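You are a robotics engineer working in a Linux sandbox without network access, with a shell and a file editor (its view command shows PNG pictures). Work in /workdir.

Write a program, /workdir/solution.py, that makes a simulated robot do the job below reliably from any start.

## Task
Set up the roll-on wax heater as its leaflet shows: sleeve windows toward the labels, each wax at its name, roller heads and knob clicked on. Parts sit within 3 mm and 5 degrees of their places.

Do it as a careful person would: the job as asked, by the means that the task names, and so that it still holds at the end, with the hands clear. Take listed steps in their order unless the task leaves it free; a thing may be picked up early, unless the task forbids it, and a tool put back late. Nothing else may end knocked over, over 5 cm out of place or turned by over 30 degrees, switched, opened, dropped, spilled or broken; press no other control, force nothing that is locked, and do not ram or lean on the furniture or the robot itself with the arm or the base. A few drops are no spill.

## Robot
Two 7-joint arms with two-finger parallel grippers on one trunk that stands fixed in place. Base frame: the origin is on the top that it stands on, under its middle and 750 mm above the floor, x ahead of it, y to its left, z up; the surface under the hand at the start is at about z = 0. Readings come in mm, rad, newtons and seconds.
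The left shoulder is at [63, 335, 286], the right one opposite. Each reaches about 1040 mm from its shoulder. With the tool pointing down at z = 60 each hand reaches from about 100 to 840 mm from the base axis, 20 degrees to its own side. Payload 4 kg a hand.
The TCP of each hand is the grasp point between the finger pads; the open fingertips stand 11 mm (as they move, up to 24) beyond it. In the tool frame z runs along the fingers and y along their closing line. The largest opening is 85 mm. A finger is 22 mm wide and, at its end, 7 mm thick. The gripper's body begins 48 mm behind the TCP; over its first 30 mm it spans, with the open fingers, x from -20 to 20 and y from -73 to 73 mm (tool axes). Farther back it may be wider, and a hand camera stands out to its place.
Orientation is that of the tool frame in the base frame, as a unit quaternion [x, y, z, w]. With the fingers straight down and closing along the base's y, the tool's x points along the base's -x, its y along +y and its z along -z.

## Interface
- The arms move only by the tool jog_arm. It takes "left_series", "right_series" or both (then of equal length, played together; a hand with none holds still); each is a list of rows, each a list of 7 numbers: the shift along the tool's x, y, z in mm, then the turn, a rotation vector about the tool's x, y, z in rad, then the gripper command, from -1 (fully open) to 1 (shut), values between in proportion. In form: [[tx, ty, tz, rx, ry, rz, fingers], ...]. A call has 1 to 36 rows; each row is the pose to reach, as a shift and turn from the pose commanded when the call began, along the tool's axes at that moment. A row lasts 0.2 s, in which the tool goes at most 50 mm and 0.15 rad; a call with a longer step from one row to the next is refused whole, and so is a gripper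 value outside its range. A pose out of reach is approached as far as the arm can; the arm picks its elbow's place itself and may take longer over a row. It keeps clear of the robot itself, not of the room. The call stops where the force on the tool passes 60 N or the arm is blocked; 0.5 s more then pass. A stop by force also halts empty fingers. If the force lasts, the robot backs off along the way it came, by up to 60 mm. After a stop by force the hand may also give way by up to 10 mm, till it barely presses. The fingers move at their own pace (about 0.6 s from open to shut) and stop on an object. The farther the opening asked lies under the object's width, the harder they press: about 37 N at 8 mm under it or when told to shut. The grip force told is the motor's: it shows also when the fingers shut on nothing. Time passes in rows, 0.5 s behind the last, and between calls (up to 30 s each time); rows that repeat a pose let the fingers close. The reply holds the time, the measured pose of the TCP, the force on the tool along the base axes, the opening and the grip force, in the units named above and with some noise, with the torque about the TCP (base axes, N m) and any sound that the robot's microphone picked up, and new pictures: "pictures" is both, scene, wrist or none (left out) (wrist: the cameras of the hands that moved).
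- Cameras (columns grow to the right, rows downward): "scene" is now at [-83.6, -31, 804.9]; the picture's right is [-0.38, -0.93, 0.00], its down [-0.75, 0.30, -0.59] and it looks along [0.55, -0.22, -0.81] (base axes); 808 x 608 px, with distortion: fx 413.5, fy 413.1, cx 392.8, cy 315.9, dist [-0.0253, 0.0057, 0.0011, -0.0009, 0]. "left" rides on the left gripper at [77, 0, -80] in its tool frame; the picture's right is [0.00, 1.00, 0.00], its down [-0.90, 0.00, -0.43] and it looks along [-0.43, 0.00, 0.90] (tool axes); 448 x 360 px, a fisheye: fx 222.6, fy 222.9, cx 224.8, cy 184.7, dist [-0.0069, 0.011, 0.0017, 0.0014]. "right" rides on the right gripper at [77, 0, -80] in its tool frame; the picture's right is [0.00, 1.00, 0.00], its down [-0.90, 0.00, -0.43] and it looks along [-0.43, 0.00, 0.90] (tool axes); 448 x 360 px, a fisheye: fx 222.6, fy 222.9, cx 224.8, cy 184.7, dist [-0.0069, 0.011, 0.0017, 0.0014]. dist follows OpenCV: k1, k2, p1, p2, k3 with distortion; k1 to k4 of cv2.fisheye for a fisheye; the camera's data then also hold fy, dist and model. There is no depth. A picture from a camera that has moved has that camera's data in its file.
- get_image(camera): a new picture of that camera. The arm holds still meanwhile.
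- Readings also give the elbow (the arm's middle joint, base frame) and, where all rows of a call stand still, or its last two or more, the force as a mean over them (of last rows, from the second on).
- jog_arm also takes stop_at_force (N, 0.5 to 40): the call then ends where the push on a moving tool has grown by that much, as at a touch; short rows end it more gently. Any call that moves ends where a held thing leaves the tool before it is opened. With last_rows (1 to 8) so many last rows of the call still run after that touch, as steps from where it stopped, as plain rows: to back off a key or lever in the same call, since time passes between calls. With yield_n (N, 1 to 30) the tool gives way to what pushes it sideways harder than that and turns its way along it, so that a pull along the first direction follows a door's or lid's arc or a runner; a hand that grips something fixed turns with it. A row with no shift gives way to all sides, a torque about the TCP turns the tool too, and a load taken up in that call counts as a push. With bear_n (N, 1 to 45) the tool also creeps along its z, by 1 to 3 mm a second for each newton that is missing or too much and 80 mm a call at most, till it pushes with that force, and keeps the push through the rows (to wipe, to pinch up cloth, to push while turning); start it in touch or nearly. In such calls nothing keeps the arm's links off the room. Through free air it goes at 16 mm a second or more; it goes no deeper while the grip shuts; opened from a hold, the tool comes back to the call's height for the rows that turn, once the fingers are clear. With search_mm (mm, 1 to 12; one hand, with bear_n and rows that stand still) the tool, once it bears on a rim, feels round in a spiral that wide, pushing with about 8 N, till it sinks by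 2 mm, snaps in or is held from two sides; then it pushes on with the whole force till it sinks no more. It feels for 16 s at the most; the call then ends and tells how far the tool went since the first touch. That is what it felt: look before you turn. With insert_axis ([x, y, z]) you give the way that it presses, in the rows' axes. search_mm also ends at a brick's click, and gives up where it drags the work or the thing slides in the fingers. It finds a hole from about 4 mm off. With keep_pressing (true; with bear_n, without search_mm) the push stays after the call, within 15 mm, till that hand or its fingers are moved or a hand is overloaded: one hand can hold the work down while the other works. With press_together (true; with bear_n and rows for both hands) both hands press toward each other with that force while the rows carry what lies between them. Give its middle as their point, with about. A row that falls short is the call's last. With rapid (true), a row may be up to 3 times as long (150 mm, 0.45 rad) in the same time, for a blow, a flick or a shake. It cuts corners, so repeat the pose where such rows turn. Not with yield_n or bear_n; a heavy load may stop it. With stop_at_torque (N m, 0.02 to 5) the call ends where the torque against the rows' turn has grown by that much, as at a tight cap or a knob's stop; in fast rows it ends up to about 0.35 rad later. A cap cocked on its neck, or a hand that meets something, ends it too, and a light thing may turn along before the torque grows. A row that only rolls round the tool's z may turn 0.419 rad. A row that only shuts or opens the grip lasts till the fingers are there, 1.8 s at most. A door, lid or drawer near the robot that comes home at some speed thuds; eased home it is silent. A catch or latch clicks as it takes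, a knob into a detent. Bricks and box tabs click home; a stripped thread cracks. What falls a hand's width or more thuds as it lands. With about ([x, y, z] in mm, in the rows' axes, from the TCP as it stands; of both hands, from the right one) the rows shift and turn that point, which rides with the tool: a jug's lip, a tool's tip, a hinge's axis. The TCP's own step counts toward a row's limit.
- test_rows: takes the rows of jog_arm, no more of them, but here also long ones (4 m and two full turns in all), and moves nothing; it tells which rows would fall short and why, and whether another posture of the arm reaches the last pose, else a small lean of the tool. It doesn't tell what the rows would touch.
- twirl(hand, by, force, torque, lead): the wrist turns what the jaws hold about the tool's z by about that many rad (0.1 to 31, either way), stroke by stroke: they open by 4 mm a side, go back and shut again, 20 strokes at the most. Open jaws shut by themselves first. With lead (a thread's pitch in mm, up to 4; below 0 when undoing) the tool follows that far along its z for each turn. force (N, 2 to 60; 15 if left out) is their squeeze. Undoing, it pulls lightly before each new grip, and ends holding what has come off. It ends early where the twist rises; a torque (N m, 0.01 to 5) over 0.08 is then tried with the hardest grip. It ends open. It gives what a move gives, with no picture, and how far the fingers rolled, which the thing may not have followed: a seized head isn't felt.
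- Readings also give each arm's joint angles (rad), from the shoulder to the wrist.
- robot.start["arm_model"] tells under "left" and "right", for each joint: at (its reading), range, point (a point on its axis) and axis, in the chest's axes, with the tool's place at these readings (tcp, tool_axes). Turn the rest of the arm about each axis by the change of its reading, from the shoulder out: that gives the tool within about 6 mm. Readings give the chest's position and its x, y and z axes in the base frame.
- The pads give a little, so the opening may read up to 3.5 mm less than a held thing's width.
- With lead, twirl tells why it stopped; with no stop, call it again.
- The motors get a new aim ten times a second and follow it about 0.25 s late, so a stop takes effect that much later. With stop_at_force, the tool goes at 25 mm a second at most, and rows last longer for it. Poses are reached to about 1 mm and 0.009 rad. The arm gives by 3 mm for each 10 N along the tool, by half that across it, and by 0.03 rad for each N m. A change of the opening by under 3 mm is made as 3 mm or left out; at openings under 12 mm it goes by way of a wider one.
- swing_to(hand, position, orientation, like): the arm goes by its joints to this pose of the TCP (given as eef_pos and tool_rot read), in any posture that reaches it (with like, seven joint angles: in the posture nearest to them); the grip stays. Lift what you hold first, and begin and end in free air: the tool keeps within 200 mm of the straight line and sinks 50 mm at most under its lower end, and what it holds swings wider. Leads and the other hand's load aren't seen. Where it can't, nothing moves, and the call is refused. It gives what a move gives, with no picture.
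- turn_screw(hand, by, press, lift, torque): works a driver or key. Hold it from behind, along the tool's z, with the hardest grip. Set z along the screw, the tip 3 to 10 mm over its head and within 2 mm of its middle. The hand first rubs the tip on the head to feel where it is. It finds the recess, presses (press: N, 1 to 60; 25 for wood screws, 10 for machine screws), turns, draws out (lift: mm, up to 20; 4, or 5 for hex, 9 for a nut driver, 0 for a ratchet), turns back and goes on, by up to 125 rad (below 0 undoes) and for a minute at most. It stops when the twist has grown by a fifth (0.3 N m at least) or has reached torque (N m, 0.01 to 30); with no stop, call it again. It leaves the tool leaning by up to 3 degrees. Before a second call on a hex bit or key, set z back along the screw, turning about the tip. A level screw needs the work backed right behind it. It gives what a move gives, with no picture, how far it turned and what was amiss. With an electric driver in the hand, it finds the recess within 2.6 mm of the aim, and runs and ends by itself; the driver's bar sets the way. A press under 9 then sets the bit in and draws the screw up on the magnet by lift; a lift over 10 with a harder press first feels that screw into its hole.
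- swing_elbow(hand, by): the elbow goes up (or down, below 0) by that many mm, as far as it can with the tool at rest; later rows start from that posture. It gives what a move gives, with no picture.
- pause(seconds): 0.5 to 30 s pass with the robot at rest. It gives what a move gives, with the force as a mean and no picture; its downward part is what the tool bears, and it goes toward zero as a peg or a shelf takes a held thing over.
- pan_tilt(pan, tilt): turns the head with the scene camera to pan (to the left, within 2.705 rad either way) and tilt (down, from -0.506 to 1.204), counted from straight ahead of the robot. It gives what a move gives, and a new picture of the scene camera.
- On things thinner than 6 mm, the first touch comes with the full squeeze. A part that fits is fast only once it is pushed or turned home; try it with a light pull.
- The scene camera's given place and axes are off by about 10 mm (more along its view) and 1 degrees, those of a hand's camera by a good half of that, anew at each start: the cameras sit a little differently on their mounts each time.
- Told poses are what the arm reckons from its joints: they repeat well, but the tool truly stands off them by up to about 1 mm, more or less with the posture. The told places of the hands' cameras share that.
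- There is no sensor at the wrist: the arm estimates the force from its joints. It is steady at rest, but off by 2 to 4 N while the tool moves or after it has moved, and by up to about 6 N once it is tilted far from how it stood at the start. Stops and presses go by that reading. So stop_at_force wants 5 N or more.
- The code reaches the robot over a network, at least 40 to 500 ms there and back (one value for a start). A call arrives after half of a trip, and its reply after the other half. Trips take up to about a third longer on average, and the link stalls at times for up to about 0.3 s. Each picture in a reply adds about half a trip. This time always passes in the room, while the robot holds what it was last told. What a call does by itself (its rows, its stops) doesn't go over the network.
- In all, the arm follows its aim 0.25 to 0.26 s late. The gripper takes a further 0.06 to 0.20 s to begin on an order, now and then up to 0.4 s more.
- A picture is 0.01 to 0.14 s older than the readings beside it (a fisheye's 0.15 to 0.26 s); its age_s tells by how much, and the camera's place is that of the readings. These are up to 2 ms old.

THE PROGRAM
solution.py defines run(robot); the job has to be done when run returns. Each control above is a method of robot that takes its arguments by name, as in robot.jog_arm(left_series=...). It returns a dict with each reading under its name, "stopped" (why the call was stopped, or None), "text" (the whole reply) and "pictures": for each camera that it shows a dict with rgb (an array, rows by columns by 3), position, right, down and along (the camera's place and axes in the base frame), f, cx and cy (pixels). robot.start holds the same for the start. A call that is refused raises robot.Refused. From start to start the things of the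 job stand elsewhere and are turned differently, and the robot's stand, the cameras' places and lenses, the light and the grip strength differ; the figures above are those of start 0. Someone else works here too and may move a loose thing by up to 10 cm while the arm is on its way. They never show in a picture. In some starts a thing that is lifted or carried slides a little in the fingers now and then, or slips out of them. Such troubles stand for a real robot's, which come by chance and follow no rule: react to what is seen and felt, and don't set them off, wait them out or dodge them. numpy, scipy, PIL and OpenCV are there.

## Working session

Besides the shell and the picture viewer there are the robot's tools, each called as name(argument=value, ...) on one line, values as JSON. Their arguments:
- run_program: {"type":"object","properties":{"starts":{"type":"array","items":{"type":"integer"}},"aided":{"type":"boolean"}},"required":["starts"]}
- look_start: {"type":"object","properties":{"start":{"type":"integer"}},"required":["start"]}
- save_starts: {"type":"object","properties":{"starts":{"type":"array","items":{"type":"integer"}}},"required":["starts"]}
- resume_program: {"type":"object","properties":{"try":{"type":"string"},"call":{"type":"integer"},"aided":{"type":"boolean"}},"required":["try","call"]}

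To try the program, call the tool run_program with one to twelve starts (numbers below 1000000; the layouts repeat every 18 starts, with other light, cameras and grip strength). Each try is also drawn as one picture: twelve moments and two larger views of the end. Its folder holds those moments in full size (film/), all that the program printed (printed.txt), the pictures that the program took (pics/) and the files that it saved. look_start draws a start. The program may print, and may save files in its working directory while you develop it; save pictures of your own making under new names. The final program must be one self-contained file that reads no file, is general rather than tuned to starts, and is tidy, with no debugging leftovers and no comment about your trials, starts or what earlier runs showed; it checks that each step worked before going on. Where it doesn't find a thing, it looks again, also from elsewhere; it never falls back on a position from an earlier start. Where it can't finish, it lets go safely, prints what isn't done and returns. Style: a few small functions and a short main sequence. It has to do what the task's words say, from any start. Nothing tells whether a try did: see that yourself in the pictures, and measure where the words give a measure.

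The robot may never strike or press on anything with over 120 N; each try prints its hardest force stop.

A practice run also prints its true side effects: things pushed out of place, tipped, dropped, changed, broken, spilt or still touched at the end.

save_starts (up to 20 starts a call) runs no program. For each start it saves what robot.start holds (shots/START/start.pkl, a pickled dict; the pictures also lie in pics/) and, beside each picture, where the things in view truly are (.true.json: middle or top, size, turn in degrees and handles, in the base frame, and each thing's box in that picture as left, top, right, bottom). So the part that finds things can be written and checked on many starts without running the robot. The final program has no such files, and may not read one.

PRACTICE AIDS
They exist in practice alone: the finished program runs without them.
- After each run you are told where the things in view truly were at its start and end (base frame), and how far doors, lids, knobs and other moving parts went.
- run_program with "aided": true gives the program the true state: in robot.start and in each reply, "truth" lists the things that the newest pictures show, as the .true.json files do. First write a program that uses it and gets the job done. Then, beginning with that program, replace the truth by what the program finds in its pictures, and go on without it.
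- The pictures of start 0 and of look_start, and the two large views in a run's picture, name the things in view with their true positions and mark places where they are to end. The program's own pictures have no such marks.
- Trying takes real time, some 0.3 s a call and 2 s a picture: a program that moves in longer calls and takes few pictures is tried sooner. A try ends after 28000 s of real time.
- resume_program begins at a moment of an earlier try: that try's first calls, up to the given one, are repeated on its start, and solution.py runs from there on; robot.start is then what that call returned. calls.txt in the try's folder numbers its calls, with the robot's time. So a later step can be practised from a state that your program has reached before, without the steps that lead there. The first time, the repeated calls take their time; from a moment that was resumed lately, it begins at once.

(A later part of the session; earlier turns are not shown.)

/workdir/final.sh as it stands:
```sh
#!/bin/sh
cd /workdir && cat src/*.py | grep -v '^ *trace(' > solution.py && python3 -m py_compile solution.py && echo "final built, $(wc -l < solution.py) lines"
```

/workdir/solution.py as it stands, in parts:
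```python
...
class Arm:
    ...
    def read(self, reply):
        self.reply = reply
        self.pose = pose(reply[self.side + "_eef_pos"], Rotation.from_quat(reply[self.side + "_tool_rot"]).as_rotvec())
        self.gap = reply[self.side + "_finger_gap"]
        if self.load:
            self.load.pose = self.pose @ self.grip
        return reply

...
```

```bash
cd /workdir && diff -ru tmp/src_024 src | head -600; cat dev/t_mem.py; cat dev/common.py
```

```text
diff -ru tmp/src_024/b_shapes.py src/b_shapes.py
--- tmp/src_024/b_shapes.py	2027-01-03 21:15:16.867013173 +0000
+++ src/b_shapes.py	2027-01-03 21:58:00.806733661 +0000
@@ -63,7 +63,8 @@
         points = self.points - self.chamfer[:, None] * (share * shown + (1 - share) * averted)
         smooth = self.style == "round"
         shows = np.where(smooth, a * b < 0, dot(sight, shown) > .15)
-        return points, np.where(smooth[:, None], -shown, -averted), self.chamfer * crease * np.where(wide, .15, .6), shows
+        slack = self.chamfer * crease * np.where(wide, .15, .6)
+        return points, np.where(smooth[:, None], -shown, -averted), slack, shows
 
 
 def cartridge(wax):
@@ -104,8 +105,9 @@
 
 def steady_turns(kind):
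     """The ways in which a part lies still, upright first; a head on its side keels over onto its shoulder."""
-    sides = [X, -X, Y, -Y]
-    return [0 * X, *(2.09 * side for side in sides)] if kind == "head" else [0 * X, *(PI / 2 * side for side in sides), PI * X]
+    if kind == "head":
+        return [0 * X, *(2.09 * side for side in (X, -X, Y, -Y))]
+    return [0 * X, *(PI / 2 * side for side in (X, -X, Y, -Y)), PI * X]
 
 
 class Thing:
diff -ru tmp/src_024/c_vision.py src/c_vision.py
--- tmp/src_024/c_vision.py	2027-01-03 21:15:16.867025543 +0000
+++ src/c_vision.py	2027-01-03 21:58:00.807296911 +0000
@@ -2,7 +2,7 @@
 # ---------------------------------------------------------------- seeing
 
 NEUTRAL = .4                            # the support of an edge that tells neither for nor against a model
-LIKELY, SURE, CLEAR = .45, .55, .7      # scores from which a part is worth a closer look, counts as seen, and is well fitted
+LIKELY, SURE, CLEAR = .45, .55, .7      # scores of a part that is worth a closer look, is seen, is well fitted
 WIDE = (8, 6, 5, 4, 3, 2, 2, 1.5)       # how many pixels a fit reaches out, round by round, from a rough start
 
 
@@ -99,8 +99,10 @@
     profile = (left + middle + right) / 3
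     rise = profile[:, 6:] - profile[:, 4:-2]
     slope, skew = norm(rise, axis=2), norm(right - left, axis=2)[:, 5:-1] / 2.4
-    column, row = np.clip(line[:, 1:-5].round().astype(int), 0, np.array(view.image.shape[1::-1]) - 1).transpose(2, 0, 1)
-    suits = view.colours[colour[:, None], row, column] / 255 * ((colour != COLOURS.index("dark"))[:, None] | (rise.sum(2) > 0))
+    last = np.array(view.image.shape[1::-1]) - 1
+    column, row = np.clip(line[:, 1:-5].round().astype(int), 0, last).transpose(2, 0, 1)
+    suits = view.colours[colour[:, None], row, column] / 255
+    suits *= (colour != COLOURS.index("dark"))[:, None] | (rise.sum(2) > 0)
     quality = (suits * slope ** 2 / (slope ** 2 + 2 * skew ** 2 + .04 ** 2))[:, 1:-1]
     quality *= (slope[:, 1:-1] >= slope[:, 2:]) & (slope[:, 1:-1] > slope[:, :-2])
     steps, each = steps[6:-2], np.arange(len(points))
@@ -187,7 +189,8 @@
                 dx, dy = (cv2.Sobel(image, -1, *order, scale=1 / 8) for order in ((1, 0), (0, 1)))
                 xx, yy, xy = (cv2.transform(m, np.ones((1, 3))) for m in (dx * dx, dy * dy, dx * dy))
                 tints = [cv2.remap(m, pixels, None, cv2.INTER_LINEAR) / np.float32(255) for m in view.colours]
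-                total += cv2.merge([m * weight for m in (*(np.array([xx - yy, 2 * xy]) / (xx + yy + .05 ** 2)), *tints)])
+                edges = np.array([xx - yy, 2 * xy]) / (xx + yy + .05 ** 2)
+                total += cv2.merge([m * weight for m in (*edges, *tints)])
             total *= 127 / (total[..., -1:] + .15)
             self.layers[height] = total.round(out=total).astype(np.int8).transpose(2, 0, 1)
         return self.layers[height]
@@ -214,7 +217,8 @@
         rows, columns = np.nonzero((best == cv2.dilate(best, np.ones((7, 7)))) & (best > least))
         cell = self.CELL * (self.size // len(best))
         spots = np.c_[columns, rows] * cell + (cell > 2 * self.CELL) * (cell - self.CELL) / 2 + self.corner
-        return [pose((*spots[i], 0)) @ poses[which[rows[i], columns[i]]] for i in np.argsort(-best[rows, columns])[:count]]
+        highest = np.argsort(-best[rows, columns])[:count]
+        return [pose((*spots[i], 0)) @ poses[which[rows[i], columns[i]]] for i in highest]
 
     def merits(self, shape, T, pool):
         """How well the edges and colours suit a shape at the pose T, for each shift on the level."""
@@ -238,7 +242,8 @@
         points = place(SHEET, np.array([(x, y, 0) for a, b, y in PRINTED + BLANK for x in np.linspace(a, b, 4)]))
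         weights = np.repeat([1, -2], len(points) // 2) * 2 / len(points)
         poses, ink = pose(turn=np.arange(0, 2 * PI, .03)[:, None] * Z), [2 + COLOURS.index("ink")] * len(points)
-        return next(iter(self.summits((self.sums(place(T, points), ink, weights, 4) for T in poses), poses, .24, 1)), None)
+        merits = (self.sums(place(T, points), ink, weights, 4) for T in poses)
+        return next(iter(self.summits(merits, poses, .24, 1)), None)
 
 
 def resting(shape, turn, ground):
@@ -257,7 +262,8 @@
                           fit(dock.shape, dock.pose, [view], blockers, (10, 10, 10, .03, .03, .03), (3, 2, 1.5, 1.5)))
             if score(support) > .45 and support.sum() > 50:
                 matrix, _ = normal_equations([match_edges(view, dock.shape, T, 1.5, blockers)], T)
-                sightings.append((view.told, inv(view.pose) @ T, np.linalg.cholesky(inv(inv(matrix + .001 * np.eye(6)) + arm_error)).T))
+                certainty = inv(inv(matrix + .001 * np.eye(6)) + arm_error)
+                sightings.append((view.told, inv(view.pose) @ T, np.linalg.cholesky(certainty).T))
         if len(sightings) < 3:
             raise Trouble(f"the {arm.side} camera shows the dock too poorly")
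 
@@ -313,7 +319,8 @@
             starts += [pose((thing.middle + shift) * (1, 1, 0)) @ resting(shape, turn.as_rotvec(), ground)
                        for shift, ground in product(shifts, (0, BOARD_TOP))]
     flat = sorted((fit(shape, T, thing.views, blockers, (5, 5, .3, .003, .003, .1)) for T in starts), key=merit)[-6:]
-    free = max((fit(shape, T, thing.views, blockers, (8, 8, 6, .2, .2, .2)) for T in (thing.pose, *(T for T, _ in flat))), key=merit)
+    starts = [thing.pose, *(T for T, _ in flat)]
+    free = max((fit(shape, T, thing.views, blockers, (8, 8, 6, .2, .2, .2)) for T in starts), key=merit)
     thing.pose, support = flat[-1] if score(flat[-1][1]) > score(free[1]) - .04 else free
     thing.score = max(thing.score, score(support))
 
diff -ru tmp/src_024/d_arm.py src/d_arm.py
--- tmp/src_024/d_arm.py	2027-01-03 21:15:16.866997743 +0000
+++ src/d_arm.py	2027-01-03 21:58:00.807616741 +0000
@@ -6,7 +6,7 @@
 GAZE = np.array([-.34, 0, .94])         # the middle of its picture's part that the fingers leave free
 OPEN = 85.
 LEANING = (pose(turn=[0 * X] + [a * way for a in (.2, .4, .6) for way in compass(8)])[:, None]
-           @ pose(turn=np.arange(24)[:, None] * PI / 12 * Z) @ DOWN).reshape(-1, 4, 4)     # turns of a hand that points down
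+           @ pose(turn=np.arange(24)[:, None] * PI / 12 * Z) @ DOWN).reshape(-1, 4, 4)  # a hand pointing down
 TRUNK = np.array([*(pose(turn=k * PI / 8 * Z) @ block((-r, r), (-.2 * r, .2 * r), (0, top))
                     for k in range(8) for r, top in ((48, 52), (36, 100))),
                   block((-112, 73), (-28, 28), (96, 126)),
@@ -29,7 +29,7 @@
 
 
 def sweep(A, B, long_way=False, via=()):
-    """Poses from A to B, over the spots via, in steps that fit one row each; the roll goes the short or the long way."""
+    """Poses from A to B over the spots via, a row apart; the roll goes the short or the long way."""
     ends = []
     for T in (A, B):
         lean = unit(np.cross(-Z, T[:3, 2])) * np.arccos(np.clip(-T[2, 2], -1, 1))
@@ -85,9 +85,10 @@
         wrist, elbow, bend, roll = self.posture(T)
         out, tool, upper = wrist - self.shoulder, T[..., :3, 3] - self.shoulder, unit(elbow - self.shoulder)
         off_upper_arm = norm(tool - upper * dot(tool, upper).clip(0)[..., None], axis=-1)
-        return np.max([(norm(out, axis=-1) - 645) / 80, (345 - norm(out, axis=-1)) / 85,
-                       (260 - norm(out[..., :2], axis=-1)) / 90, (abs(np.arctan2(out[..., 1], out[..., 0])) - 2.2) / .5,
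-                       (200 - off_upper_arm) / 90, (.6 - bend) / .4, (bend - 1.55) / .4, (abs(roll) - 1.9) / .8, 0 * roll], 0)
+        reach, bearing = norm(out, axis=-1), abs(np.arctan2(out[..., 1], out[..., 0]))
+        return np.max([(reach - 645) / 80, (345 - reach) / 85, (260 - norm(out[..., :2], axis=-1)) / 90,
+                       (bearing - 2.2) / .5, (200 - off_upper_arm) / 90, (.6 - bend) / .4, (bend - 1.55) / .4,
+                       (abs(roll) - 1.9) / .8, 0 * roll], 0)
 
     def aloft(self, T, height):
         """The pose lifted to this height, and drawn in as far as the arm's length asks for that."""
diff -ru tmp/src_024/e_bench.py src/e_bench.py
--- tmp/src_024/e_bench.py	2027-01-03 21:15:16.867069153 +0000
+++ src/e_bench.py	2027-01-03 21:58:00.808182321 +0000
@@ -49,15 +49,17 @@
         return np.concatenate([TRUNK, resting_arm, arm.snags, solids(self.things(arm.load, *but))])
 
     def detours(self, arm, goal):
-        """Ways across to the goal: the spots passed, the length in rows, and a toll for a load over the heater or far off the board."""
+        """Ways across to the goal: the spots passed, the length in rows, and a toll for where a load could fall."""
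         dock, ends = self.dock.pose, np.array([arm.pose[:3, 3], goal[:3, 3]])
-        lanes = [place(dock, place(inv(dock), ends[first:]) * X + y * Y)[:, :2] for y in (-120, 120) for first in (0, 1)]
-        arcs = [[arm.shoulder[:2] + r * np.array([np.cos(a), np.sin(a)])] for r in (300, 420, 540) for a in np.arange(-5, 6) * .4]
+        lanes = [place(dock, place(inv(dock), ends[first:]) * X + y * Y)[:, :2]
+                 for y in (-120, 120) for first in (0, 1)]
+        arcs = [[arm.shoulder[:2] + r * np.array([np.cos(a), np.sin(a)])]
+                for r in (300, 420, 540) for a in np.arange(-5, 6) * .4]
         zones, ways = ((self.dock, 70, 0), (self.leaflet, 70, 0), (self.board, 60, 180)), []
         for via in [[], *lanes, *arcs]:
             spots = sweep(pose(ends[0]) @ DOWN, pose(ends[1] * (1, 1, 0) + ends[0] * Z) @ DOWN, via=via)[:, :3, 3]
-            risk = sum(ramp(level_distance(spots, thing), safe, unsafe).sum() for thing, safe, unsafe in zones if arm.load)
-            ways.append((via, len(spots), 3 * risk + 3 * (len(via) > 0)))
+            risk = sum(ramp(level_distance(spots, thing), safe, unsafe).sum() for thing, safe, unsafe in zones)
+            ways.append((via, len(spots), 3 * risk * bool(arm.load) + 3 * (len(via) > 0)))
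         return ways
 
     def route(self, arm, goal, gap):
@@ -81,7 +83,8 @@
             up, down = way_out(arm.pose, height), way_out(goal, height)
             for long_way in (False, True) if up is not None and down is not None else ():
                 rows, turning = len(up) + len(down) + height / 30, len(sweep(up[-1], down[-1], long_way))
-                options += [(rows + max(length, turning) + toll, up, long_way, via, down) for via, length, toll in detours]
+                options += [(rows + max(length, turning) + toll, up, long_way, via, down)
+                            for via, length, toll in detours]
         for _, up, long_way, via, down in sorted(options, key=lambda option: option[0]):
             across = sweep(up[-1], down[-1], long_way, via)
             if room(arm, across, hand, above).min() > 12:
@@ -182,7 +185,8 @@
         dock = bench.dock = spot_dock([bench.scene(ahead)], ahead, 700, NOTHING, .55)
         if dock:
             bench.arms.sort(key=lambda arm: norm(arm.shoulder - dock.middle))
-            views = bench.views(bench.arms[0], dock.middle, 370, dock.pose[:3, :3] @ (1, heading, 0), 3, dock, slant=.36)
+            along = dock.pose[:3, :3] @ (1, heading, 0)
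+            views = bench.views(bench.arms[0], dock.middle, 370, along, 3, dock, slant=.36)
             bench.dock = spot_dock(views, dock.middle, 200, TRUNK, .6)
         if bench.dock:
             return calibrate(bench.arms[0], bench.dock, views, TRUNK)
@@ -191,7 +195,8 @@
 
 def survey(bench, arm, shift=(0, 0), height=380):
     """Views from above, all round the dock."""
-    ring = [(220, 160), (440, 160), (440, -160), (220, -160), (0, -160), (-220, -160), (-440, -160), (-440, 160), (-220, 160)]
+    ring = [(220, 160), (440, 160), (440, -160), (220, -160), (0, -160),
+            (-220, -160), (-440, -160), (-440, 160), (-220, 160)]
     views = [bench.view(arm, place(bench.dock.pose, np.r_[np.add(spot, shift), 60]), height - 60) for spot in ring]
     return [view for view in views if view]
 
@@ -255,8 +260,8 @@
 
 def search_on_heater(bench, step, least):
     """Looks whether a step's part has fallen into its seat, or onto the dock or what stands in it."""
-    heater = [bench.dock, *bench.seated]
-    views = bench.views(bench.use(bench.arms[0]), bench.dock.middle + 60 * Z, 280, bench.dock.pose[:3, 1], 4, *heater, slant=.4)
+    arm, heater = bench.use(bench.arms[0]), [bench.dock, *bench.seated]
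+    views = bench.views(arm, bench.dock.middle + 60 * Z, 280, bench.dock.pose[:3, 1], 4, *heater, slant=.4)
     if not views:
         return
     part = settle(Thing(step.kind, step.goal), views, bench.blockers())
diff -ru tmp/src_024/f_plan.py src/f_plan.py
--- tmp/src_024/f_plan.py	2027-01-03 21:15:16.867054763 +0000
+++ src/f_plan.py	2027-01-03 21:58:00.808963361 +0000
@@ -33,6 +33,15 @@
     return pose(part.middle, skew * Z) @ pose(-part.middle) @ part.pose
 
 
+def lean_cost(poses):
+    return 1.5 * np.arccos(-poses[:, 2, 2].clip(-1, 1)) ** 2
+
+
+def cheapest(costs):
+    """The indices of the finite costs, the least first."""
+    return np.argsort(costs)[:np.isfinite(costs).sum()]
+
+
 def access(bench, arm, part, poses, widths, holders=(), skew=0.):
     """What it costs to open and shut the fingers on a part at each pose, and how wide they may open there."""
     spans = widths * np.cos(skew) + (part.shape.size[:2].sum() - widths) * abs(np.sin(skew))
@@ -45,19 +54,21 @@
     for (width, span), spare in product(set(zip(widths, spans)), (9, 20)):
         which, gap = np.flatnonzero(possible & (widths == width)), min(span + spare, OPEN)
         hand = hand_blocks(gap, fingertip(width))
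-        which = which[room(arm, poses[which], np.concatenate([hand, hand_blocks(width, fingertip(width))[:8]]), floor) > 1.4]
+        open_and_shut = np.concatenate([hand, hand_blocks(width, fingertip(width))[:8]])
+        which = which[room(arm, poses[which], open_and_shut, floor) > 1.4]
         gaps = np.min([room(arm, way[which], hand, fixed) for way in ways], 0)
         new = np.where(gaps > 2, .5 * (spare < 20) + 12 / gaps.clip(1) ** 1.5, np.inf)
         opening[which] = np.where(new < cost[which], gap, opening[which])
         cost[which] = np.minimum(new, cost[which])
     low_camera = ramp(poses[:, 2] @ np.r_[EYE, 1], 75, 25)
< truncated lines 234-241 >
... None])
+    spread = np.c_[0 * widths + 1, widths / 2 + 12, np.ones((len(widths), 2))]
+    points = np.einsum("nij,nkj->nki", poses[:, :3], tips * spread[:, None])
     shown = [cv2.remap(view.colours[COLOURS.index("teal")], np.float32(view.project(points)), None, cv2.INTER_NEAREST)
              for view in part.views]
     return np.min(shown, 0).mean(1) / 255
@@ -81,7 +92,8 @@
     for turn, yaw in product(turns, np.arange(12) * PI / 6):
         rest = pose(turn=yaw * Z) @ resting(shape, turn, 0)
         spread = abs((rest @ shape.blocks[0])[:2, :3]).sum(1)
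-        left = np.where((free > 30) & (abs(spots[:, :2]) + spread < bench.board.shape.size[:2] / 2 - 10).all(1), worth, -np.inf)
+        on_board = (abs(spots[:, :2]) + spread < bench.board.shape.size[:2] / 2 - 10).all(1)
+        left = np.where((free > 30) & on_board, worth, -np.inf)
         for _ in range(6):
             if np.isfinite(left).any():
                 spot = spots[left.argmax()]
@@ -102,17 +114,18 @@
         cost += 4 * cloth_under(part, where @ holds, widths)
     if step:
         cost += 8 * (1 + holds[:, 2, 2])
-    end, hold = (index.ravel() for index in np.meshgrid(np.arange(len(ends)), np.argsort(cost)[:np.isfinite(cost).sum()]))
+    end, hold = (index.ravel() for index in np.meshgrid(np.arange(len(ends)), cheapest(cost)))
     poses = ends[end] @ holds[hold]
-    rough = cost[hold] + 1.5 * np.arccos(-poses[:, 2, 2].clip(-1, 1)) ** 2 + arm.strain(poses) ** 2
+    rough = cost[hold] + lean_cost(poses) + arm.strain(poses) ** 2
     rough[(poses[:, 2, 2] > -.45) | (arm.strain(poses) > .93)] = np.inf
-    best = np.argsort(rough)[:min(np.isfinite(rough).sum(), 4000)]
+    best = cheapest(rough)[:4000]
     end, hold, poses = end[best], hold[best], poses[best]
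     leaving, releases = access(bench, arm, part, poses, widths[hold], step.holders if step else ())
     if step:
-        leaving += np.where(arm.strain(raised(poses, step.depth + HOVER)) > .93, np.inf, 1.5 * failed_before(bench, poses))
+        leaving += 1.5 * failed_before(bench, poses)
+        leaving[arm.strain(raised(poses, step.depth + HOVER)) > .93] = np.inf
     total, found = cost[hold] + leaving, {}
-    for i in np.argsort(total)[:np.isfinite(total).sum()]:
+    for i in cheapest(total):
         found.setdefault(end[i], Move(total[i], arm, skew, holds[hold[i]], widths[hold[i]], openings[hold[i]],
                                       ends[end[i]], releases[i], bool(step)))
     return list(found.values())
@@ -151,7 +164,8 @@
 def choose_move(bench, part, step):
     """A move that brings a part on its way: with few stops, with ease, and with the nearer arm if it can."""
     skews = (.2, -.2, .35, -.35, .5, -.5) if abs(part.pose[2, 2]) > .99 and not part.holders else ()
-    ways = [(1, 0, 0), (1, 1, 0), (1, 2, 0), *((1, 1, skew) for skew in skews), (2, 0, 0), (2, 1, 0), (2, 2, 0), (2, 3, 0)]
+    ways = [(1, 0, 0), (1, 1, 0), (1, 2, 0), *((1, 1, skew) for skew in skews),
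+            (2, 0, 0), (2, 1, 0), (2, 2, 0), (2, 3, 0)]
     best = None
     for count, stops, skew in ways:
         if best and best.cost < 4 + 3 * stops + 8 * (count - 1) + 6 * abs(skew):
@@ -160,11 +174,7 @@
         if move:
             move = move._replace(cost=move.cost + stops + 3 * (count - 1))
             best = min(best or move, move, key=lambda option: option.cost)
-    if best:
-        return best
-    ends = resting_places(bench, part, steady_turns(part.kind)[:5])     # with no whole way in sight, another place may open one
-    options = [move for arm in bench.arms for move in moves(bench, arm, part, part.pose, 0., ends, None)]
-    return min(options, key=lambda move: move.cost + 4 * bench.random.random(), default=None)
+    return best
 
 
 def plan_push(bench, arm, part):
@@ -172,8 +182,8 @@
     points, hand = place(part.pose, part.shape.points), hand_blocks(0, fingertip(0))
     fixed, ways = bench.obstacles(arm, part), compass(24)
     free = np.array([clearance(pose(k * ways)[:, None] @ part.blocks, fixed, 60) for k in (0, 12, 25, 50)])
-    worth = free[2:].sum(0) - .5 * level_distance(part.middle + 50 * ways, bench.board) + 15 * bench.random.random(len(ways))
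-    for i in np.argsort(-worth):
+    worth = free[2:].sum(0) - .5 * level_distance(part.middle + 50 * ways, bench.board)
+    for i in np.argsort(-worth - 15 * bench.random.random(len(ways))):
         if free[1:, i].min() < min(free[0, i], 3) - 1:
             continue
         for behind in (12, 22, 34):
diff -ru tmp/src_024/g_job.py src/g_job.py
--- tmp/src_024/g_job.py	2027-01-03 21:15:16.867040733 +0000
+++ src/g_job.py	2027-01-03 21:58:00.809225991 +0000
@@ -84,7 +84,7 @@
     arm.jog([arm.pose], move.width - 8)
     trace("shut", gap=arm.gap, off=between(goal, arm.pose))
     if not -4 < arm.gap - move.width < 2.5 + 35 * abs(move.skew):
-        give_up_grip(bench, arm, goal, move.opening, f"the fingers shut to {arm.gap:.0f} mm, which is not the {part.kind}")
+        give_up_grip(bench, arm, goal, move.opening, f"the fingers hold {arm.gap:.0f} mm, not the {part.kind}")
     arm.load, arm.grip = part, inv(move.grip)
     lift = 25 + min(1.5 * part.shape.size[2], 70) * bool(part.holders)
     part.holders = []
@@ -119,6 +119,12 @@
     raise Trouble(f"there is no free place for the {part.kind}")
 
 
+def empty_hands(bench):
+    for arm in bench.arms:
+        if arm.load:
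+            put_aside(bench, arm)
+
+
 def push_out(bench, part):
     """Pushes a part that the fingers cannot get round into the open, with their shut tips."""
     arm = bench.use(bench.arms[0])
@@ -165,7 +171,8 @@
         """Whether a part that is seen at T sits in this seat, or at most so much over it; a click counts for much."""
         rim = pose(self.depth * Z)
         off = between(self.nearest(T) @ rim, T @ rim) / (2 if self.clicked else 1)
-        return norm(off[:2]) < 4 and -3 < off[2] < height and norm(off[3:5]) < .09 and (abs(off[5]) < .09 or self.kind == "knob")
+        square = norm(off[3:5]) < .09 and (abs(off[5]) < .09 or self.kind == "knob")
+        return norm(off[:2]) < 4 and -3 < off[2] < height and square
 
 
 def read_labels(dock):
@@ -283,12 +290,13 @@
     """Looks whether a part sits as it should, from the labels' side and in doubt from more; notes how it lies."""
     views, height = [arm.look()], step.height(part.pose)
     for direction in ((0, .7, -1), (.6, .2, -1), (-.6, .2, -1)):
-        seated = step.nearest(part.pose)
-        view = bench.view(arm, place(seated, part.shape.middle), 190, bench.dock.pose[:3, :3] @ direction, part, *step.holders)
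+        middle = place(step.nearest(part.pose), part.shape.middle)
+        view = bench.view(arm, middle, 190, bench.dock.pose[:3, :3] @ direction, part, *step.holders)
         views += [view] if view else []
         track_dock(bench, arm, views)
         blockers, starts = bench.blockers(part), raised(step.nearest(part.pose), np.array([0, height]))
-        part.pose, support = max((fit(part.shape, T, views, blockers, (3, 3, 4, .05, .05, .1)) for T in starts), key=merit)
+        fits = [fit(part.shape, T, views, blockers, (3, 3, 4, .05, .05, .1)) for T in starts]
+        part.pose, support = max(fits, key=merit)
         part.score = score(support) if part.kind != "sleeve" else settle(part, views, blockers).score
         trace("check", score=part.score, off=between(step.nearest(part.pose), part.pose))
         if part.score > .35 and step.holds(part.pose):
@@ -333,9 +341,7 @@
 
 def try_step(bench, step):
     """Brings a part one move nearer to its seat; once it is there, sees that it sits right."""
-    for arm in bench.arms:
-        if arm.load:
-            put_aside(bench, arm)
+    empty_hands(bench)
     part, arm = find_part(bench, step), bench.arms[0]
     if not step.holds(part.pose, step.caught + 2):
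         move = choose_move(bench, part, step)
@@ -361,9 +367,7 @@
 
 def look_over(bench, step):
     """Looks again at a part that was seated, and takes its step up again if it has come out."""
-    for arm in bench.arms:
-        if arm.load:
-            put_aside(bench, arm)
+    empty_hands(bench)
     part = step.part
     if not sits(bench, bench.use(bench.arms[0]), step, part):
         step.part = None
@@ -378,6 +382,14 @@
     arm.park()
 
 
+def let_go(bench, arm):
+    """Lowers what the hand still holds till something bears it, lets go and leaves."""
+    if arm.load:
+        arm.feel(raised(arm.pose, -arm.load.middle[2]), 6, 3)
+        back_off(arm, min(arm.gap + 10, OPEN))
+    clear_hand(bench, arm)
+
+
 def tried(name, action, bench, *arguments):
     """Tells whether an action went without trouble, and prints the trouble if not."""
     try:
@@ -390,7 +402,7 @@
 
 def work_through(bench, steps):
     """Works on the first step that is not done, till all are or that one has been tried too often."""
-    while (step := next((step for step in steps if not step.part), None)) and step.tries < 15:
+    while (step := next((step for step in steps if not step.part), None)) and step.tries < 24:
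         step.tries += 1
         if not tried(step.name, try_step, bench, step) and isinstance(step.holder, Step):
             tried(step.holder.name, look_over, bench, step.holder)
@@ -407,6 +419,7 @@
                 tried(step.name, look_over, bench, step)
         work_through(bench, steps)
     for arm in bench.arms:
-        any(tried(f"{arm.side} hand", clear_hand, bench, arm) for _ in range(3))
+        if not any(tried(f"{arm.side} hand", way, bench, arm) for way in (clear_hand, clear_hand, let_go)):
+            print(f"Not done: the {arm.side} hand is not parked.")
     undone = [step.name for step in steps if not step.part] if steps else ["everything"]
     print("Not done: " + ", ".join(undone) if undone else "The heater is set up.")
# replays a log's replies into take_stock and reports memory
import resource,os
exec(open('/workdir/dev/common.py').read())
def records(f):
    with open(f,'rb') as h:
        while True:
            try: n,a,r=pickle.load(h)
            except Exception: return
            if n=='note': continue
            if isinstance(r,dict):
                for p in r['pictures'].values(): p['rgb']=cv2.imdecode(p['rgb'],1)
            yield n,a,r
class Fake:
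    class Refused(Exception): pass
    def __init__(s,run): s.it=records('/workdir/runs/%s/log.pkl'%run); s.start=next(s.it)[2]; s.n=0
    def __getattr__(s,name):
        def f(**a):
            n,_,r=next(s.it); s.n+=1; assert n==name,(s.n,n,name)
            return r
        return f
if __name__=='__main__':
    print('import',rss())
    for fn in ('find_dock','spot_board','locate','calibrate','survey'):
        def wrap(f,fn=fn):
            def g(*a,**k):
                t=time.time(); r=f(*a,**k); print(fn,rss(),'%.0fs'%(time.time()-t),flush=True); return r
            return g
        globals()[fn]=wrap(globals()[fn])
    b=Bench(Fake(sys.argv[1])); take_stock(b); print('end',rss(),[(t.kind,round(t.score,2)) for t in b.loose])
import pickle,sys,time,glob
SRC=''.join(open(f).read() for f in sorted(glob.glob('/workdir/src/*.py')))
def trace(*a,**k): pass
exec(compile(SRC,'/workdir/tmp/all.py','exec')); open('/workdir/tmp/all.py','w').write(SRC)
np.set_printoptions(suppress=True,precision=2,linewidth=170)
KIND={'heater dock':'dock','heating sleeve':'sleeve','roller head':'head','roller cover':'cover','heat knob':'knob','wax board':'board','wax heater leaflet':'leaflet','honey roll-on cartridge':'honey','rose roll-on cartridge':'rose','aloe roll-on cartridge':'aloe'}
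CEN={'dock':23.5,'sleeve':44,'head':14.5,'cover':12,'knob':9.5,'board':4,'leaflet':132.5,'honey':55,'rose':55,'aloe':55}
class FA:
    def __init__(s): s.mount=np.eye(4)
def survey_views(f):
    st,L=pickle.load(open(f,'rb')); a=FA(); V=[]; truth={}
    for l in L:
        a.pose,a.gap=l['pose'],l['gap']; V.append(View(l['pic'],a))
    return st,a,V,[t for t in st['truth'] if t['name'] in KIND]
def draw(view,things,sc=2,blockers=np.empty((0,4,4))):
    im=cv2.resize(view.picture['rgb'][...,::-1],None,fx=sc,fy=sc,interpolation=cv2.INTER_CUBIC)
    for t in things:
        bl=np.concatenate([blockers]+[grown(o.blocks,-1) for o in things if o is not t and o.kind!='board'])
        p,g,_,o,w,s=match_edges(view,t.shape,t.pose,1.5,bl)
        if len(p):
            for a,c in zip(view.project(p),s): cv2.circle(im,tuple(int(round(x)) for x in (a+.5)*sc-.5),1,(0,200,0) if c>.4 else (0,0,255),-1)
    return im[::-1,::-1] if view.arm else im
def mont(ims,cols,out='/workdir/tmp/a.png'):
    ims=list(ims); h=max(i.shape[0] for i in ims); w=max(i.shape[1] for i in ims)
    ims=[cv2.copyMakeBorder(np.ascontiguousarray(i),0,h-i.shape[0],0,w-i.shape[1],0) for i in ims]
    while len(ims)%cols: ims.append(ims[0]*0)
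    cv2.imwrite(out,np.vstack([np.hstack(ims[i:i+cols]) for i in range(0,len(ims),cols)]))
def centre(t): return place(t.pose,CEN[t.kind]*Z)
def yawtilt(T): return np.degrees([np.arctan2(T[1,0],T[0,0]),np.arccos(np.clip(T[2,2],-1,1))])
def load_log(f):
    out=[]
    with open(f,'rb') as h:
        while True:
            try: n,a,r=pickle.load(h)
            except Exception: break
            if n!='note' and isinstance(r,dict):
                for p in r['pictures'].values(): p['rgb']=cv2.imdecode(p['rgb'],1)
            out.append((n,a,r))
    return out
def judge(t,tr):
    c=centre(t); best=min((x for x in tr if KIND.get(x['name']) not in (None,'dock','board','leaflet')),key=lambda x:norm(np.array(x['centre'])-c))
    d=c-best['centre']; ok=KIND[best['name']]==t.kind and norm(d)<9
    yt=yawtilt(t.pose)
    return ok,'%-6s %.2f lead %4.0f %s %s'%(t.kind,t.score,t.lead,'OK ' if ok else 'BAD(%s)'%KIND[best['name']] if norm(d)<60 else 'ghost',(d.round(1) if norm(d)<60 else c.round()))+' yaw %.0f/%s tilt %.0f/%s'%(yt[0],best.get('yaw'),yt[1],best.get('tilt'))
def replay(name):
    """calls (index = call number), notes, and views with the right mount"""
    L=load_log('/workdir/runs/%s/log.pkl'%name); calls=[x for x in L if x[0]!='note']; N=[(a,r) for n,a,r in L if n=='note']
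    class R: start=calls[0][2]
    arms={s:Arm(R,s) for s in ('left','right')}; V={}
    for i,(n,a,r) in enumerate(calls):
        if isinstance(r,dict):
            for s,A in arms.items():
                if s+'_eef_pos' in r: A.read(r)
            if n=='get_image': A=arms[a['camera']]; V[i]=View(r['pictures'][a['camera']],A); V[i].tool=A.pose.copy(); V[i].gap=A.gap; V[i].truth=r.get('truth')
            if n=='pan_tilt': V[i]=View(r['pictures']['scene']); V[i].truth=r.get('truth')
    for t,d in N:
        if t=='stock':
            used=[v.arm for v in V.values() if v.arm][0]; used.mount=d['mount']
    return calls,N,V,arms
def crop(im,sc,box=(70,300,100,350)): return im[int(box[0]*sc):int(box[1]*sc),int(box[2]*sc):int(box[3]*sc)]
```

```bash
cd /workdir && python3 - <<'E'
p='src/e_bench.py'; s=open(p).read()
a='''        zones, ways = ((self.dock, 70, 0), (self.leaflet, 70, 0), (self.board, 60, 180)), []
'''
b='''        zones = ((self.dock, 70, 0), (self.leaflet, 70, 0), (self.board, 60, 180)) if arm.load else ()
        ways = []
'''
assert a in s; s=s.replace(a,b)
a='3 * risk * bool(arm.load) + 3'; assert a in s; s=s.replace(a,'3 * risk + 3')
open(p,'w').write(s)
E
./final.sh; python3 dev/lint.py; timeout 500 python3 dev/t_mem.py 023_start82 | tail -5; python3 -m pyflakes solution.py 2>&1 | head
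```

```text
final built, 1665 lines
149 [(47, 'match_edges'), (32, 'inspect'), (28, 'route'), (28, 'find_part'), (26, 'moves'), (23, 'try_step'), (23, 'calibrate'), (22, 'plan_move')]
survey (179, 222) 1s
calibrate (199, 222) 2s
spot_board (199, 222) 3s
locate (267, 267) 21s
end (205, 267) [('aloe', np.float64(0.82)), ('knob', np.float64(0.8)), ('honey', np.float64(0.78)), ('sleeve', np.float64(0.77)), ('cover', np.float64(0.76)), ('sleeve', np.float64(0.75)), ('cover', np.float64(0.74)), ('sleeve', np.float64(0.74)), ('head', np.float64(0.7)), ('head', np.float64(0.7)), ('rose', np.float64(0.69)), ('cover', np.float64(0.65)), ('head', np.float64(0.64))]
python3.13: No module named pyflakes
```

```bash
cd /workdir && (time timeout 560 python3 dev/t_plan.py 0 8) 2>&1 | tail -40
```

```text
0 kn:. sl:. sl:. sl:. ho:. ro:[3.9 45>45 w50 o20/20]. al:[6.2 0>0 w50 o20/20][3.8 45>45 w50 o20/20].(4s) he:. he:. he:. co:. co:. co:.
8 kn:[4.5 30>30 w30 o20/20]. sl:S0.20[8.6 60>60 w38 o20/20]. sl:. sl:. ho:[4.9 0>0 w26 o20/20][3.7 30>60 w26 o20/20].(6s) ro:[3.7 30>60 w26 o20/20]. al:[5.0 30>60 w50 o20/20]. he:. he:. he:. co:[4.0 30>30 w56 o20/20]. co:. co:[6.4 0>0 w56 o9/9]

real	0m23.531s
user	0m23.349s
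sys	0m0.322s
```

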